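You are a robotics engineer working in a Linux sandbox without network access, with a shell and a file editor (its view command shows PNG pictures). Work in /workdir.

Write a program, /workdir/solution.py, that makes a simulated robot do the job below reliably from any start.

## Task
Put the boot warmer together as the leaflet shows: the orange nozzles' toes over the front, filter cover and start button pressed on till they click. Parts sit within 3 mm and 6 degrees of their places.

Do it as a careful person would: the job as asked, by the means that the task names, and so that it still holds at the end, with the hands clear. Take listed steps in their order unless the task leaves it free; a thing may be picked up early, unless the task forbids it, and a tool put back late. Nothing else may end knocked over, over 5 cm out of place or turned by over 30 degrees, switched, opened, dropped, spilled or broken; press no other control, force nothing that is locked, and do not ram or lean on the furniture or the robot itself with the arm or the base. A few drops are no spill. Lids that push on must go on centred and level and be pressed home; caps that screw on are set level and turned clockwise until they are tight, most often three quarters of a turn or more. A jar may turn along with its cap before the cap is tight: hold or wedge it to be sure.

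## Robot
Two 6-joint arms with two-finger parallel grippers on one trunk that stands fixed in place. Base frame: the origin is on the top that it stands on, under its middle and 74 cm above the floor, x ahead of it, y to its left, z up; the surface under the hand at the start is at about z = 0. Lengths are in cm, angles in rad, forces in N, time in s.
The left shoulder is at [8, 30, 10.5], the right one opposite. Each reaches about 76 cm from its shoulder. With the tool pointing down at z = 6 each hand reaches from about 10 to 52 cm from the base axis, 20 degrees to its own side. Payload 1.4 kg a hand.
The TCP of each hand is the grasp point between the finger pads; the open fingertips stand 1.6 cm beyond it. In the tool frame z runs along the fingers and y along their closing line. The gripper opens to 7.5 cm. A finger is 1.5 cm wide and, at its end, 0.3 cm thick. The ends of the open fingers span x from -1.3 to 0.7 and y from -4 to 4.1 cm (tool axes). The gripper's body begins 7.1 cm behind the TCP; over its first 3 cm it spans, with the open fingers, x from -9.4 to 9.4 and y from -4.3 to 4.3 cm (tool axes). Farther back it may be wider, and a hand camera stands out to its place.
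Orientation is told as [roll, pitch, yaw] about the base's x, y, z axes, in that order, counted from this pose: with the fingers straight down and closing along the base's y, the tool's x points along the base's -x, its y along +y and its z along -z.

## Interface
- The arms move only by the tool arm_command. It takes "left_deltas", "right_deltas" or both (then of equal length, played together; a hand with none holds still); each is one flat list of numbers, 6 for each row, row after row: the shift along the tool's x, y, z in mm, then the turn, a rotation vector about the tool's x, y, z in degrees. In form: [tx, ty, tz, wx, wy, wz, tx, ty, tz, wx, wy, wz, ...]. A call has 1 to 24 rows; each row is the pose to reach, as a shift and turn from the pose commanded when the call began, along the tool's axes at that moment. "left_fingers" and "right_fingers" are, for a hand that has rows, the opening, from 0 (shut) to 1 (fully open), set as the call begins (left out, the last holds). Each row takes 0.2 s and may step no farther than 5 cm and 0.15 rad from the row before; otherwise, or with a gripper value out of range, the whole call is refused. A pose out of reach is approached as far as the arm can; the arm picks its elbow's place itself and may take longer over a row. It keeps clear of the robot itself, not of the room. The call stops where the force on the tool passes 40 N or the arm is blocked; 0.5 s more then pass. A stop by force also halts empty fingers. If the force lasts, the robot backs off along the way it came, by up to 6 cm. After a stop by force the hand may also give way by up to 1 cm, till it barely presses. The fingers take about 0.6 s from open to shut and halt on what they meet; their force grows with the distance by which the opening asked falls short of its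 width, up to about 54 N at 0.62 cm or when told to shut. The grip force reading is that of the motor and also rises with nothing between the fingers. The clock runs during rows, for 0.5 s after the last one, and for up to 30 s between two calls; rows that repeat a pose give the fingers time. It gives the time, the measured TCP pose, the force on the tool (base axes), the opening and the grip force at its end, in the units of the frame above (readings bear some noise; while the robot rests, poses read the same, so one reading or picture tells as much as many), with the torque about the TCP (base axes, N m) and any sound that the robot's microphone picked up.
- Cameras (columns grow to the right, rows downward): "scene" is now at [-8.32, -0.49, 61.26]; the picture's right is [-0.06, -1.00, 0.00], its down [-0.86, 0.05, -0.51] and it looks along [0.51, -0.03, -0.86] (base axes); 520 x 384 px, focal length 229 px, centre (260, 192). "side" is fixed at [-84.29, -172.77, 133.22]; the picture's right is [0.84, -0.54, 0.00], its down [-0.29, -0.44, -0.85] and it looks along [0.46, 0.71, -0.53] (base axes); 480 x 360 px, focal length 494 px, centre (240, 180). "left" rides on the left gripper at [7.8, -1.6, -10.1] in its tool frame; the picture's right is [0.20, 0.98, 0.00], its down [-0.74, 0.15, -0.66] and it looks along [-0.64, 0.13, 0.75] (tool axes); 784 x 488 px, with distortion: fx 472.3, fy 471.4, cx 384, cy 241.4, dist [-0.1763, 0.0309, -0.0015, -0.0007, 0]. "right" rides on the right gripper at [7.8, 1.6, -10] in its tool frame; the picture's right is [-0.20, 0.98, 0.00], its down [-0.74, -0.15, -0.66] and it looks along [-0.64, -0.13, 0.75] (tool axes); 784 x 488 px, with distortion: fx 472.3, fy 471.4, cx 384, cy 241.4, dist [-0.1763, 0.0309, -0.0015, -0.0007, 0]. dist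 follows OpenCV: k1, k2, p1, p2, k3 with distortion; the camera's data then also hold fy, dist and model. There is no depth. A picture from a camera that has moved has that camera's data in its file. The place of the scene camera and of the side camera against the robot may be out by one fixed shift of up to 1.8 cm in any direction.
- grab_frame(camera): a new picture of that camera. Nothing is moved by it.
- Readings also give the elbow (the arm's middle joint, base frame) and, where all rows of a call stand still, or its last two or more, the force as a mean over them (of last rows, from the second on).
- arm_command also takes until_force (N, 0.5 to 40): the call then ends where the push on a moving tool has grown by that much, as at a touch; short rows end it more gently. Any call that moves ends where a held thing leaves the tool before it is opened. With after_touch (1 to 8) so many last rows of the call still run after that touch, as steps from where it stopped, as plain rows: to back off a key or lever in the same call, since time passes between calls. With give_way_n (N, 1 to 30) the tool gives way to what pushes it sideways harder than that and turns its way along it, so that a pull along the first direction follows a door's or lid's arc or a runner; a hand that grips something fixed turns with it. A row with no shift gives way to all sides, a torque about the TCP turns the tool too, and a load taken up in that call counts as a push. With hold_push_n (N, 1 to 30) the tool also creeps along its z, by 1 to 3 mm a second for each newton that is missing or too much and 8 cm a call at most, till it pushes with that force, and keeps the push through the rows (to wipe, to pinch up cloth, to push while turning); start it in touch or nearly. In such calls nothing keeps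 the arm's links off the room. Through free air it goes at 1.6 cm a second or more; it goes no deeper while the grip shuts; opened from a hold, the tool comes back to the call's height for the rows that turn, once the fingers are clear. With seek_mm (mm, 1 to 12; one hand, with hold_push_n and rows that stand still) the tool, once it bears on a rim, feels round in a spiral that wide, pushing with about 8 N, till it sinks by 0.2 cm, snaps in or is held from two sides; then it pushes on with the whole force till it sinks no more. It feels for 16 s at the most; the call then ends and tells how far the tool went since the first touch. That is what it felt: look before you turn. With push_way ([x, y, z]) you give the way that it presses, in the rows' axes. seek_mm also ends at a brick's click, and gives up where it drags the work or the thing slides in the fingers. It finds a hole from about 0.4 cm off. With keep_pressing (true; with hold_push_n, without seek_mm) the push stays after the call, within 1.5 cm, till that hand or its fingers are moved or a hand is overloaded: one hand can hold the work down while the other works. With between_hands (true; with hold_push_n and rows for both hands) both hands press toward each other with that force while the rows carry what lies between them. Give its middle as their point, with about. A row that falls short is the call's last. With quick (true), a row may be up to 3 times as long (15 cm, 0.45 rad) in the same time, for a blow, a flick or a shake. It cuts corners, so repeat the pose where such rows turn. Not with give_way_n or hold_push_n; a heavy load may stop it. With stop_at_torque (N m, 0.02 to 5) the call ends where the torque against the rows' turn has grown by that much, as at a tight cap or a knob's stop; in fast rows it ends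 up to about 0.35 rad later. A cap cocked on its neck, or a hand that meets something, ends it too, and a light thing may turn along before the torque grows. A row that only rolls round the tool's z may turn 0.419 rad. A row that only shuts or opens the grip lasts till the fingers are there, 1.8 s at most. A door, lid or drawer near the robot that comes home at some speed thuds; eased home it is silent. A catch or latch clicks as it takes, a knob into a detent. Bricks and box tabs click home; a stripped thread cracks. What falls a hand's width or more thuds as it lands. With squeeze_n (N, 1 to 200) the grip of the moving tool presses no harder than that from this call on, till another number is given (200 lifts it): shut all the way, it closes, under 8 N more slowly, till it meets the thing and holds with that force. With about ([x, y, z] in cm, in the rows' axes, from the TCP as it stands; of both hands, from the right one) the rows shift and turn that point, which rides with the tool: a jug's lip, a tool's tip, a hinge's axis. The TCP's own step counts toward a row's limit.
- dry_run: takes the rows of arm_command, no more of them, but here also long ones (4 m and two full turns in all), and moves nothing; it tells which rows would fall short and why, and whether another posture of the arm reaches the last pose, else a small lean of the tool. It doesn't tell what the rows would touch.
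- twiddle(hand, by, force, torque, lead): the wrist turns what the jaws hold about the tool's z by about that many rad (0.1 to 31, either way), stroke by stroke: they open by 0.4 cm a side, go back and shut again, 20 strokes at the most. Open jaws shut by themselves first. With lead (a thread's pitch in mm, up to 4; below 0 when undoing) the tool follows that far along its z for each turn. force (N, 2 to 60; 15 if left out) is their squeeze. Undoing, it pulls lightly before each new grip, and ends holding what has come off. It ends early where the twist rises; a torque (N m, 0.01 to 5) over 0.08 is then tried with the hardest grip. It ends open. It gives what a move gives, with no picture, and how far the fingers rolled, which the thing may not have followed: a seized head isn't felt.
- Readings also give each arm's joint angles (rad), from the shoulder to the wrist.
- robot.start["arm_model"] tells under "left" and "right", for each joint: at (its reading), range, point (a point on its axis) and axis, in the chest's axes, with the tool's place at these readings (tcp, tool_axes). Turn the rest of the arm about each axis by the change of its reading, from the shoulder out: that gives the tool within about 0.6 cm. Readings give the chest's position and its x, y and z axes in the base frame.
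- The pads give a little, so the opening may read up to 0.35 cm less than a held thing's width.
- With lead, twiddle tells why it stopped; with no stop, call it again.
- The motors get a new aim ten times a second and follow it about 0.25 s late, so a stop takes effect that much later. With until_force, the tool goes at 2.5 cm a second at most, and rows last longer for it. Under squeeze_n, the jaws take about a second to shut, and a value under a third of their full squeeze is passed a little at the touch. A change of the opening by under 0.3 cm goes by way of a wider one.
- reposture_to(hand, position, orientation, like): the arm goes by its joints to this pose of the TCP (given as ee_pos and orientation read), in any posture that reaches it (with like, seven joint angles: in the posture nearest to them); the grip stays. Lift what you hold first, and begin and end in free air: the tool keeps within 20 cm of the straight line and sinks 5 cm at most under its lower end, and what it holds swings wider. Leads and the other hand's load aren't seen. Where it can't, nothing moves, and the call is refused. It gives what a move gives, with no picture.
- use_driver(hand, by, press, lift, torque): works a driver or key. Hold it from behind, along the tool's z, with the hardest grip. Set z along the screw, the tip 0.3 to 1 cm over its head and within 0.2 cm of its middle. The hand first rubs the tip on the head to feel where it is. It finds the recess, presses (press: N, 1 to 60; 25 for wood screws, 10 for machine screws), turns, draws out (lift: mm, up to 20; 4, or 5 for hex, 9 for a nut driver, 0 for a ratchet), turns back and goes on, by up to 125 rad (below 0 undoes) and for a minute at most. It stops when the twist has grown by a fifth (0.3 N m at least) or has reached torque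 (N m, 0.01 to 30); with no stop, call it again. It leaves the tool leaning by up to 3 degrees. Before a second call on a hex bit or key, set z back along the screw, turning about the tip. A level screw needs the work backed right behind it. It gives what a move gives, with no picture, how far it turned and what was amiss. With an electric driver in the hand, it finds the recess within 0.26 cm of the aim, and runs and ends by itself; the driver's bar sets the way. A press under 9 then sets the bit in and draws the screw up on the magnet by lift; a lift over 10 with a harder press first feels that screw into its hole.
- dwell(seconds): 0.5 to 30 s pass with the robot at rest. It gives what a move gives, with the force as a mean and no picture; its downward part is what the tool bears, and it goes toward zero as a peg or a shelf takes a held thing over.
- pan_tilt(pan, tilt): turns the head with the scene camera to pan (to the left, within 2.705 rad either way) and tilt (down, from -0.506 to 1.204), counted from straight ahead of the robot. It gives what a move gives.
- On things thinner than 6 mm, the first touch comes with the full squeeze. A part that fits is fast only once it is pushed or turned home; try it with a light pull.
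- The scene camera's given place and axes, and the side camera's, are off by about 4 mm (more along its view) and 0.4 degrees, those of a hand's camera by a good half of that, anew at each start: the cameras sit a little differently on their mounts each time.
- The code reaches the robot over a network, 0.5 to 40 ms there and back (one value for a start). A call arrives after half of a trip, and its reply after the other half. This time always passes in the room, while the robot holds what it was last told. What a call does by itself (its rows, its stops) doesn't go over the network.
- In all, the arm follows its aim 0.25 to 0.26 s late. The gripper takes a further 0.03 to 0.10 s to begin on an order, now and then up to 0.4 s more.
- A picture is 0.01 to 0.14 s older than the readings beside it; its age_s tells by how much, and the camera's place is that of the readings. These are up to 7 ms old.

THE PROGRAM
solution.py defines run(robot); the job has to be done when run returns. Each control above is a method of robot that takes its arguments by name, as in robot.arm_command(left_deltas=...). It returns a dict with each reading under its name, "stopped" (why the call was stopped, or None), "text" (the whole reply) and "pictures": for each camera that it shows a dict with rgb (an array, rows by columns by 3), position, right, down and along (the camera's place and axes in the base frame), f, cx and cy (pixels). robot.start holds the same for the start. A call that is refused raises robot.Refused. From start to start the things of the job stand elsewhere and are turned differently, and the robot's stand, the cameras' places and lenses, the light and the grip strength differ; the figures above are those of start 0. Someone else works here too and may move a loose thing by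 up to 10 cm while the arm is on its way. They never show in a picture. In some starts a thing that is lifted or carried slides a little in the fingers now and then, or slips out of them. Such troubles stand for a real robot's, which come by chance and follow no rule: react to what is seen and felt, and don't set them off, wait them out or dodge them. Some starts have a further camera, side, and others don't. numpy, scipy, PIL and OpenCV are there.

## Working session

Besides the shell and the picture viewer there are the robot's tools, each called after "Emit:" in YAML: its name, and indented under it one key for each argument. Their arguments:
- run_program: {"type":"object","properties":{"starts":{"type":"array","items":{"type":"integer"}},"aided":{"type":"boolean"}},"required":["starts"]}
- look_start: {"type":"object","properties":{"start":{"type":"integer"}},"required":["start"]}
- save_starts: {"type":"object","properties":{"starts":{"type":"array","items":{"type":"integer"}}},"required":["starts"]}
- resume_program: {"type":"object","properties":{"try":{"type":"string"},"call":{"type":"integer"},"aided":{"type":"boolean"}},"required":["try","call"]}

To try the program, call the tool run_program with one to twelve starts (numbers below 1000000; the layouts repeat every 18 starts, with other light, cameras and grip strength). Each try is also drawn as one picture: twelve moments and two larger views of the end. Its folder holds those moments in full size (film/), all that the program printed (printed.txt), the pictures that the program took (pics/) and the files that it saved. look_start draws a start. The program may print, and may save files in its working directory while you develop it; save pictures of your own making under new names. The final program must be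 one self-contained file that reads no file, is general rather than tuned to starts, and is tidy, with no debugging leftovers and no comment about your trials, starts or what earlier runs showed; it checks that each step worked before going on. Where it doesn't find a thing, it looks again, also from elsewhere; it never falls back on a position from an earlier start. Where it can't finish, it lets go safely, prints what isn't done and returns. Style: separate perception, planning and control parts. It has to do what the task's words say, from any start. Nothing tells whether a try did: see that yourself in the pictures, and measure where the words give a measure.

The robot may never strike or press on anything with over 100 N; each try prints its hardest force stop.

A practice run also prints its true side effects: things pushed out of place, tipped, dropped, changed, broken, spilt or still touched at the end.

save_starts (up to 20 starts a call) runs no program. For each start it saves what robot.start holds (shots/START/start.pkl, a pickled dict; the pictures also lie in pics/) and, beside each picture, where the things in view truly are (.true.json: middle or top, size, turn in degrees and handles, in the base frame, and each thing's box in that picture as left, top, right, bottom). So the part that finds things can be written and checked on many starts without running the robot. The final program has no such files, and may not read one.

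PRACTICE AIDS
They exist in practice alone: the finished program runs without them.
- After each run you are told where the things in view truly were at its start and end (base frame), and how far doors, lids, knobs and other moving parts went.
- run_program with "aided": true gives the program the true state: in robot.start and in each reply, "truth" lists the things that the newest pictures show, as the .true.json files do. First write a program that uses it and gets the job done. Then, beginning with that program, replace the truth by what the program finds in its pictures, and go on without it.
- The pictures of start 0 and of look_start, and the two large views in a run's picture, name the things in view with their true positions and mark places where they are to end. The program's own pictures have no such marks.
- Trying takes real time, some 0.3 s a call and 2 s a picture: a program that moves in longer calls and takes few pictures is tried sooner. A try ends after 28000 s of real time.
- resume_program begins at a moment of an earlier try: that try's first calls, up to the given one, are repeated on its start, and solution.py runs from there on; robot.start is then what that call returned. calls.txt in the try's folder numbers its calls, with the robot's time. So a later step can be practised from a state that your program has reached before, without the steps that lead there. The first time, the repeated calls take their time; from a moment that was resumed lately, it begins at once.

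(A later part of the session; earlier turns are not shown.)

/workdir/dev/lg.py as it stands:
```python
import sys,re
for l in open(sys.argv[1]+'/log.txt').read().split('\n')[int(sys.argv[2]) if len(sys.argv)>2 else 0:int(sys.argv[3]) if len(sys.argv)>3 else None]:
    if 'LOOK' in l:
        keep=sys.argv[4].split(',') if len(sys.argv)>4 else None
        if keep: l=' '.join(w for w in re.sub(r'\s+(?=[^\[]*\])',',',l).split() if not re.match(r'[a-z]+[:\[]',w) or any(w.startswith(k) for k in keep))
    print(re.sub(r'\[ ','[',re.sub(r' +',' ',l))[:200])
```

Emit:
resume_program:
  try: "010_start12"
  call: 38

```text
start 12: the program ran to its end; ended at 155 s after 63 calls; force stops 0; side effects: airer button is still touched; picture: runs/011_start12/film.png
truly, at the start (base frame, cm): boot warmer base middle [35.0, 16.4, 3.6], turned -91.0 degrees; drip pan middle [37.8, 36.9, 0.8], turned 0.0 degrees; long grey tube middle [58.1, 56.1, 5.2], turned -117.0 degrees; long grey tube middle [52.0, 45.2, 5.2], turned 42.0 degrees; long grey tube middle [48.0, 10.3, 5.2], turned 87.0 degrees; long grey tube middle [42.2, -3.2, 5.2], turned -1.0 degrees; short black tube middle [49.2, 23.7, 3.7], turned 102.0 degrees; orange boot nozzle middle [18.4, 39.3, 3.2], turned -108.0 degrees; teal glove nozzle middle [32.8, 46.9, 3.4], turned -116.0 degrees; short black tube middle [13.9, -3.7, 3.7], turned 76.0 degrees; orange boot nozzle middle [39.2, -12.8, 3.2], turned -115.0 degrees; teal glove nozzle middle [33.2, -4.3, 3.4], turned -131.0 degrees; air filter middle [25.4, -3.5, 1.6], turned 119.0 degrees; cedar cartridge middle [14.6, 16.2, 1.6], turned -101.0 degrees; filter cover middle [33.8, -21.5, 1.9], turned 17.0 degrees; start button middle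 [39.3, 55.4, 0.9], turned -67.0 degrees
truly, at the end (base frame, cm): boot warmer base middle [35.0, 16.4, 3.6], turned -91.0 degrees; drip pan middle [37.8, 36.9, 0.8], turned 0.0 degrees; long grey tube middle [58.1, 56.1, 5.2], turned -117.0 degrees; long grey tube middle [52.0, 45.2, 5.2], turned 42.0 degrees; long grey tube middle [48.0, 10.3, 5.2], turned 87.0 degrees; long grey tube middle [42.2, -3.2, 5.2], turned -1.0 degrees; short black tube middle [49.2, 23.7, 3.7], turned 102.0 degrees; orange boot nozzle middle [18.4, 39.3, 3.2], turned -108.0 degrees; teal glove nozzle middle [32.8, 46.9, 3.4], turned -116.0 degrees; short black tube middle [13.9, -3.7, 3.7], turned 76.0 degrees; orange boot nozzle middle [39.2, -12.8, 3.2], turned -115.0 degrees; teal glove nozzle middle [33.2, -4.3, 3.4], turned -131.0 degrees; air filter middle [25.4, -3.5, 1.6], turned 119.0 degrees; cedar cartridge middle [14.6, 16.2, 1.6], turned -101.0 degrees; filter cover middle [33.8, -21.5, 1.9], turned 17.0 degrees; start button middle [29.9, 6.8, 8.1], turned -146.0 degrees
```

```bash
cd /workdir; python3 dev/lg.py runs/011_start12 0 200 butto | grep -v LOOK | cut -c1-330; grep -m3 LOOK runs/011_start12/log.txt
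```

```text
 rel obs [-0.02 0.14 1.62 0.72 -1.05 0.05]
 rel own [-0.05 0.15 1.63 0.69 -0.93 0.05]
TRIAL 0
#41 70 l n2 [29.42 7.19 8.25] lag [0.08 0.26 0.14] [0.5 -0.6 0. ] F [-2 0 -1] o2.66 g32 
#42 71 l n2 [29.51 7.14 8.29] lag [0.02 0.2 0.22] [0.3 -0.6 0.1] F [-2 1 0] o2.66 g32 
 rel [-0. -0.09 1.38 -0.19 -0.09 0.03]
 rel obs [0.02 -0.07 1.39 -0.21 0.23 -0.06]
 rel own [0.04 -0.11 1.39 -0.58 0.13 -0.07]
#45 73 l n5 [29.54 6.94 7.76] lag [0.06 -0.01 0.78] [0. -0.4 0.1] F [1 0 3] o2.66 g32 
 rel IN? [0.14 -0.15 0.84 -0.37 -0.05 0.02]
 rel obs [0.2 -0.14 0.86 -0.42 -0.04 0.04]
 rel own [0.19 -0.06 0.85 -0.67 -0.05 0.15]
#48 75 l n4 [29.64 6.91 8.47] lag [0.13 -0.07 0.18] [0. -0.4 0.1] F [-2 2 0] o2.66 g32 
TRIAL 1
#49 76 l n2 [29.62 7.03 8.44] lag [0.23 -0.17 0. ] [-0.1 -0.1 0.2] F [1 0 0] o2.66 g32 
#50 77 l n2 [29.52 7.25 8.3 ] lag [0.22 -0.05 0.09] [0.4 0.2 0.3] F [2 -2 0] o2.66 g32 
 rel [-0.1 0.09 1.37 0.16 0.5 0.13]
 rel obs [-0.07 0.11 1.38 0.14 0.55 0.07]
 rel own [-0.06 0.15 1.37 -0.08 0.56 0.14]
#53 79 l n5 [29.44 7.15 7.39] lag [0.2 -0.04 0.26] [0.3 -0. 0.2] F [2 -1 1] o2.66 g32 
 rel IN? [-0.05 -0.04 0.46 0.09 -0.16 -0.12]
#54 81 l n4 [29.36 7.24 8.21] lag [0.12 0.06 -0.21] [0.6 0.2 0.1] F [-1 0 -1] o2.66 g32 
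TRIAL 2
#55 82 l n2 [29.51 7.09 8.83] lag [0.13 0.02 -0.02] [0.4 -0. -0. ] F [-1 1 -2] o2.66 g31 
#56 83 l n3 [29.52 7.09 8.66] lag [0.15 -0.02 0.39] [0.1 -0.2 -0.1] F [0 0 0] o2.66 g32 
 rel [0.05 -0.02 1.73 -0.02 -0.33 -0.1 ]
 rel obs [0.03 -0.03 1.64 -0.01 -0.36 -0.13]
 rel own [0.11 0.04 1.72 0.4 -0.58 -0.05]
#59 85 l n6 [29.46 7.16 7.34] lag [0.17 0.01 0.51] [0.3 -0.6 -0.2] F [2 -1 2] o2.66 g32 
 rel IN? [-0.05 -0.01 0.41 0.33 -0.01 -0.06]
#60 87 l n4 [29.43 7.19 8.17] lag [0.14 0.03 0.05] [0.5 -0.4 -0.2] F [-1 1 -1] o2.66 g32 
TRIAL 3
#61 88 l n2 [29.51 7.16 8.54] lag [0.14 0.06 -0.04] [0.7 -0.3 0.1] F [0 0 -2] o2.66 g32 
#62 88 l n2 [29.47 7.18 8.46] lag [0.09 0.09 0.19] [0.9 -0.4 0.3] F [2 -2 1] o2.66 g31 
 rel [-0.06 -0. 1.53 0.13 0.05 0.2 ]
 rel obs [-0.01 0.03 1.55 0.17 0.07 0.14]
 rel own [0.03 0. 1.55 0.16 0.08 0. ]
#65 91 l n6 [29.42 7.16 7.55] lag [0.12 0.08 0.52] [0.6 -0.4 0.2] F [3 -5 3] o2.66 g32 
 rel IN? [-0.06 -0.05 0.63 -0.24 -0.13 -0.05]
 rel obs [0.01 -0.03 0.65 -0.19 -0.21 -0.02]
 rel own [0. -0.04 0.64 -0.15 -0.1 -0.05]
#68 93 l n4 [29.46 7.13 8.3 ] lag [0.15 0.04 -0.04] [0.7 -0.3 0.3] F [-1 0 -2] o2.66 g32 
TRIAL 4
#69 94 l n2 [29.46 7.14 8.6 ] lag [0.13 0.05 -0.06] [0.6 -0.1 0.3] F [0 0 -1] o2.66 g32 
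#70 95 l n2 [29.54 7.1 8.55] lag [0.2 0.01 0.25] [0.4 -0.2 0.3] F [1 -1 1] o2.66 g32 
 rel [0.08 0.02 1.62 -0.1 -0.24 -0. ]
 rel obs [0.04 0. 1.61 -0.15 -0.21 -0.03]
 rel own [0.11 0.01 1.63 -0.11 -0.33 0.05]
#73 97 l n6 [29.34 7.11 7.27] lag [0.12 -0.02 0.3 ] [0.2 -0.4 0.1] F [-6 6 -2] o2.66 g32 
 rel IN? [-0.07 -0.11 0.34 0.07 -0.2 -0.3 ]
#74 99 l n4 [29.29 7.18 8.22] lag [0.06 0.04 -0.03] [0.5 0. -0. ] F [0 1 0] o2.66 g32 
TRIAL 5
#75 100 l n2 [29.5 7.11 8.59] lag [0.08 0.01 -0.07] [0.4 0.1 -0. ] F [1 0 -2] o2.66 g32 
#76 101 l n2 [29.52 7.09 8.52] lag [0.13 -0.03 0.22] [0.3 0.1 -0.1] F [1 -2 0] o2.66 g32 
 rel [0.07 0. 1.59 -0.06 -0.1 -0.05]
 rel obs [0.06 -0.02 1.6 -0.14 -0.12 -0.11]
 rel own [0.12 0.02 1.62 -0.11 -0.16 -0.11]
#79 103 l n6 [29.46 7.2 7.32] lag [0.17 0.01 0.33] [0.1 -0.2 -0.1] F [1 -1 2] o2.66 g32 
 rel IN? [-0.04 0.04 0.4 0.02 -0.28 -0.03]
#80 104 l n4 [29.45 7.17 8.2 ] lag [0.15 -0.03 -0.09] [0.2 -0.1 -0.1] F [1 -1 -2] o2.66 g32 
OFFSET (0.3, 0, 0)
#81 105 l n2 [29.69 7.16 8.91] lag [0.07 -0. 0.18] [-0.1 -0.4 -0.1] F [-2 0 -1] o2.66 g32 
#82 106 l n3 [29.78 7.11 8.51] lag [0.08 -0.02 0.46] [0. -0.5 0. ] F [0 0 1] o2.66 g32 
 rel [0.24 0.21 1.58 0.12 0.01 0.08]
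#83 108 l n4 [29.83 7.12 7.85] lag [0.14 -0.04 0.68] [0.1 -0.5 0.2] F [2 -1 2] o2.66 g32 
 rel [0.27 0.24 0.92 0.11 0.01 0.2 ]
#84 125 l n2 [29.79 6.9 7.78] lag [0.11 -0.25 0.57] [-0.8 -1.4 0. ] F [0 1 11] o2.66 g32 {'n': 4, 'mm': 5, 'way': [0.06935260089186376, 0.040708442510612064, 0.9967612750593269]} {'the left tool went 
 rel SEEK [0.43 0.07 0.85 0.05 -1.19 0.01]
 rel [0.48 0.25 0.89 0.07 -1.16 0.16]
 rel [0.48 0.25 0.89 0.07 -1.16 0.16]
#86 127 l n4 [29.87 6.85 7.81] lag [0.11 -0.4 -0.71] [-0.4 -1.2 -0.1] F [-5 5 4] o2.66 g32 
 rel [0.53 0.09 0.89 0.16 -0.73 0.08]
#87 128 l n4 [29.79 6.85 8.37] lag [0.04 -0.38 -1.43] [0.1 -0.8 0. ] F [-2 2 -1] o2.66 g32 
 rel [0.44 0.03 1.44 0.18 -0.16 0.18]
OFFSET (0, 0.3, 0)
#88 129 l n2 [29.57 7.19 8.3 ] lag [0.14 -0.62 -1.75] [0.5 -0.6 0.4] F [0 -1 0] o2.66 g32 
#89 130 l n2 [29.34 7.47 8.29] lag [0.03 -0.61 -1.66] [0.8 -0.3 0.3] F [2 -2 0] o2.66 g32 
 rel [-0.32 0.14 1.36 -0.03 0.36 -0.11]
#90 131 l n4 [29.41 7.46 7.92] lag [-0.01 -0.6 -1.36] [0.7 -0.1 0.3] F [2 -1 2] o2.66 g32 
 rel [-0.26 0.17 1. -0.19 0.08 -0.04]
#91 138 l n2 [29.45 7.21 6.89] lag [0. 0. 0.] [0. 0. 0.] F [0 0 -2] o2.66 g32 {'n': 4, 'mm': 5, 'way': [0.08143163974684903, 0.04766723560244092, 0.995538408449499]} stopped in row 2 (left hand): it s
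 rel SEEK [0. -0.01 -0.03 -1.19 -1.83 -0.26]
 rel [0.06 -0. -0.05 -1.09 -1.83 -0.44]
 rel [0.06 -0. -0.05 -1.09 -1.83 -0.44]
#93 139 l n4 [29.43 7.2 7.82] lag [0.02 0.02 -0.34] [0.3 0.1 -0.1] F [0 0 -1] o2.66 g33 {'heard': 'pop'} ['heard: pop']
 rel [-0. -0.02 0.9 -1.02 -1.49 -0.48]
#94 141 l n4 [29.44 7.26 9.08] lag [0.03 0.07 -0.38] [0.3 0.1 0. ] F [-6 4 -4] o2.66 g32 
 rel [-0.04 0.03 2.16 -1.03 -1.49 -0.35]
OFFSET (-0.3, 0, 0)
#95 142 l n2 [29.22 7.14 9.03] lag [0.08 0.08 -0. ] [-0.3 -0.4 -0.1] F [-4 3 -2] o2.66 g32 
#96 143 l n3 [29.1 7.2 8.29] lag [0.02 0.13 0.07] [-0.1 -0.3 -0.3] F [1 0 0] o2.66 g32 
 rel [-0.3 -0.22 1.37 -0.01 0.23 -0.12]
#97 144 l n4 [29.24 7.08 7.74] lag [0.1 0.06 0.18] [-0. -0.2 -0.3] F [0 0 1] o2.66 g32 
 rel [-0.11 -0.21 0.81 -0.02 0.11 -0. ]
#98 152 l n2 [29.32 7.09 6.86] lag [0. 0. 0.] [0. 0. 0.] F [0 0 0] o2.66 g32 {'n': 4, 'mm': 5, 'way': [0.07219742199017633, 0.036486460681682265, 0.9967227650881149]} stopped in row 2 (left hand): it 
 rel SEEK [-0.02 -0.13 -0.06 0.24 -1.08 0.38]
 rel [0.05 -0.01 -0.06 0.24 -1.14 0.5 ]
 rel [0.05 -0.01 -0.06 0.24 -1.14 0.5 ]
#100 154 l n4 [29.36 7.16 7.72] lag [-0.01 0.02 -0.42] [0.2 0.2 -0.1] F [0 1 -2] o2.66 g32 {'heard': 'pop'} ['heard: pop']
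 rel [-0.05 -0.05 0.79 0.29 -0.79 0.44]
#101 155 l n4 [29.4 7.12 9.06] lag [0.05 -0.01 -0.38] [0.2 0.2 -0. ] F [0 0 -2] o2.66 g32 
 rel [0.01 -0.04 2.14 0.28 -0.78 0.47]

#39 LOOK 0 right base:0.85/0.7 black:0.90/0.2 pan:0.93/0.3 teal:0.96/0.8 grey:0.87/0.8 grey:0.84/0.5 orang:0.82/1.0 black:0.92/0.2 grey:0.77/0.3 butto:0.97/0.6 grey:0.59/0.3 teal:0.97/0.5 
#40 LOOK 1 left base:0.86/0.2 grey:1.00/0.2 grey:0.97/0.6 teal:0.97/0.4 butto:1.00/0.5 cover:0.98/0.6 air:0.74/1.0 
#43 LOOK 2 right base:0.84/0.7 black:0.86/0.2 pan:0.92/0.3 teal:0.97/0.8 grey:0.87/0.8 grey:0.85/0.5 orang:0.80/1.0 black:0.99/0.2 grey:0.83/0.3 butto:0.96/0.6 grey:0.71/0.3 teal:0.95/0.5 
```

```bash
cd /workdir; grep -E "^#(84|91|98) " runs/011_start12/log.txt | cut -c190-900
```

```text
'the left tool went since the first touch': [0.12, -0.07, -0.06]} ['the left tool went since the first touch: [0.12, -0.07, -0.06]']
eft hand): it sank and bears again, or is held from two sides; the commanded pose is now the measured one {'the left tool went since the first touch': [0.09, -0.2, -1.03], 'heard': 'snap', 'stopped in row 2 (left hand)': 'it sank and bears again, or is held from two sides; the commanded pose is now the measured one'} ['the left tool went since the first touch: [0.09, -0.2, -1.03]', 'heard: snap', 'stopped in row 2 (left hand): it sank and bears again, or is held from two sides; the commanded pose is now the measured one']
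ft hand): it sank and bears again, or is held from two sides; the commanded pose is now the measured one {'the left tool went since the first touch': [0.01, 0.04, -0.12], 'heard': 'snap', 'stopped in row 2 (left hand)': 'it sank and bears again, or is held from two sides; the commanded pose is now the measured one'} ['the left tool went since the first touch: [0.01, 0.04, -0.12]', 'heard: snap', 'stopped in row 2 (left hand): it sank and bears again, or is held from two sides; the commanded pose is now the measured one']
```

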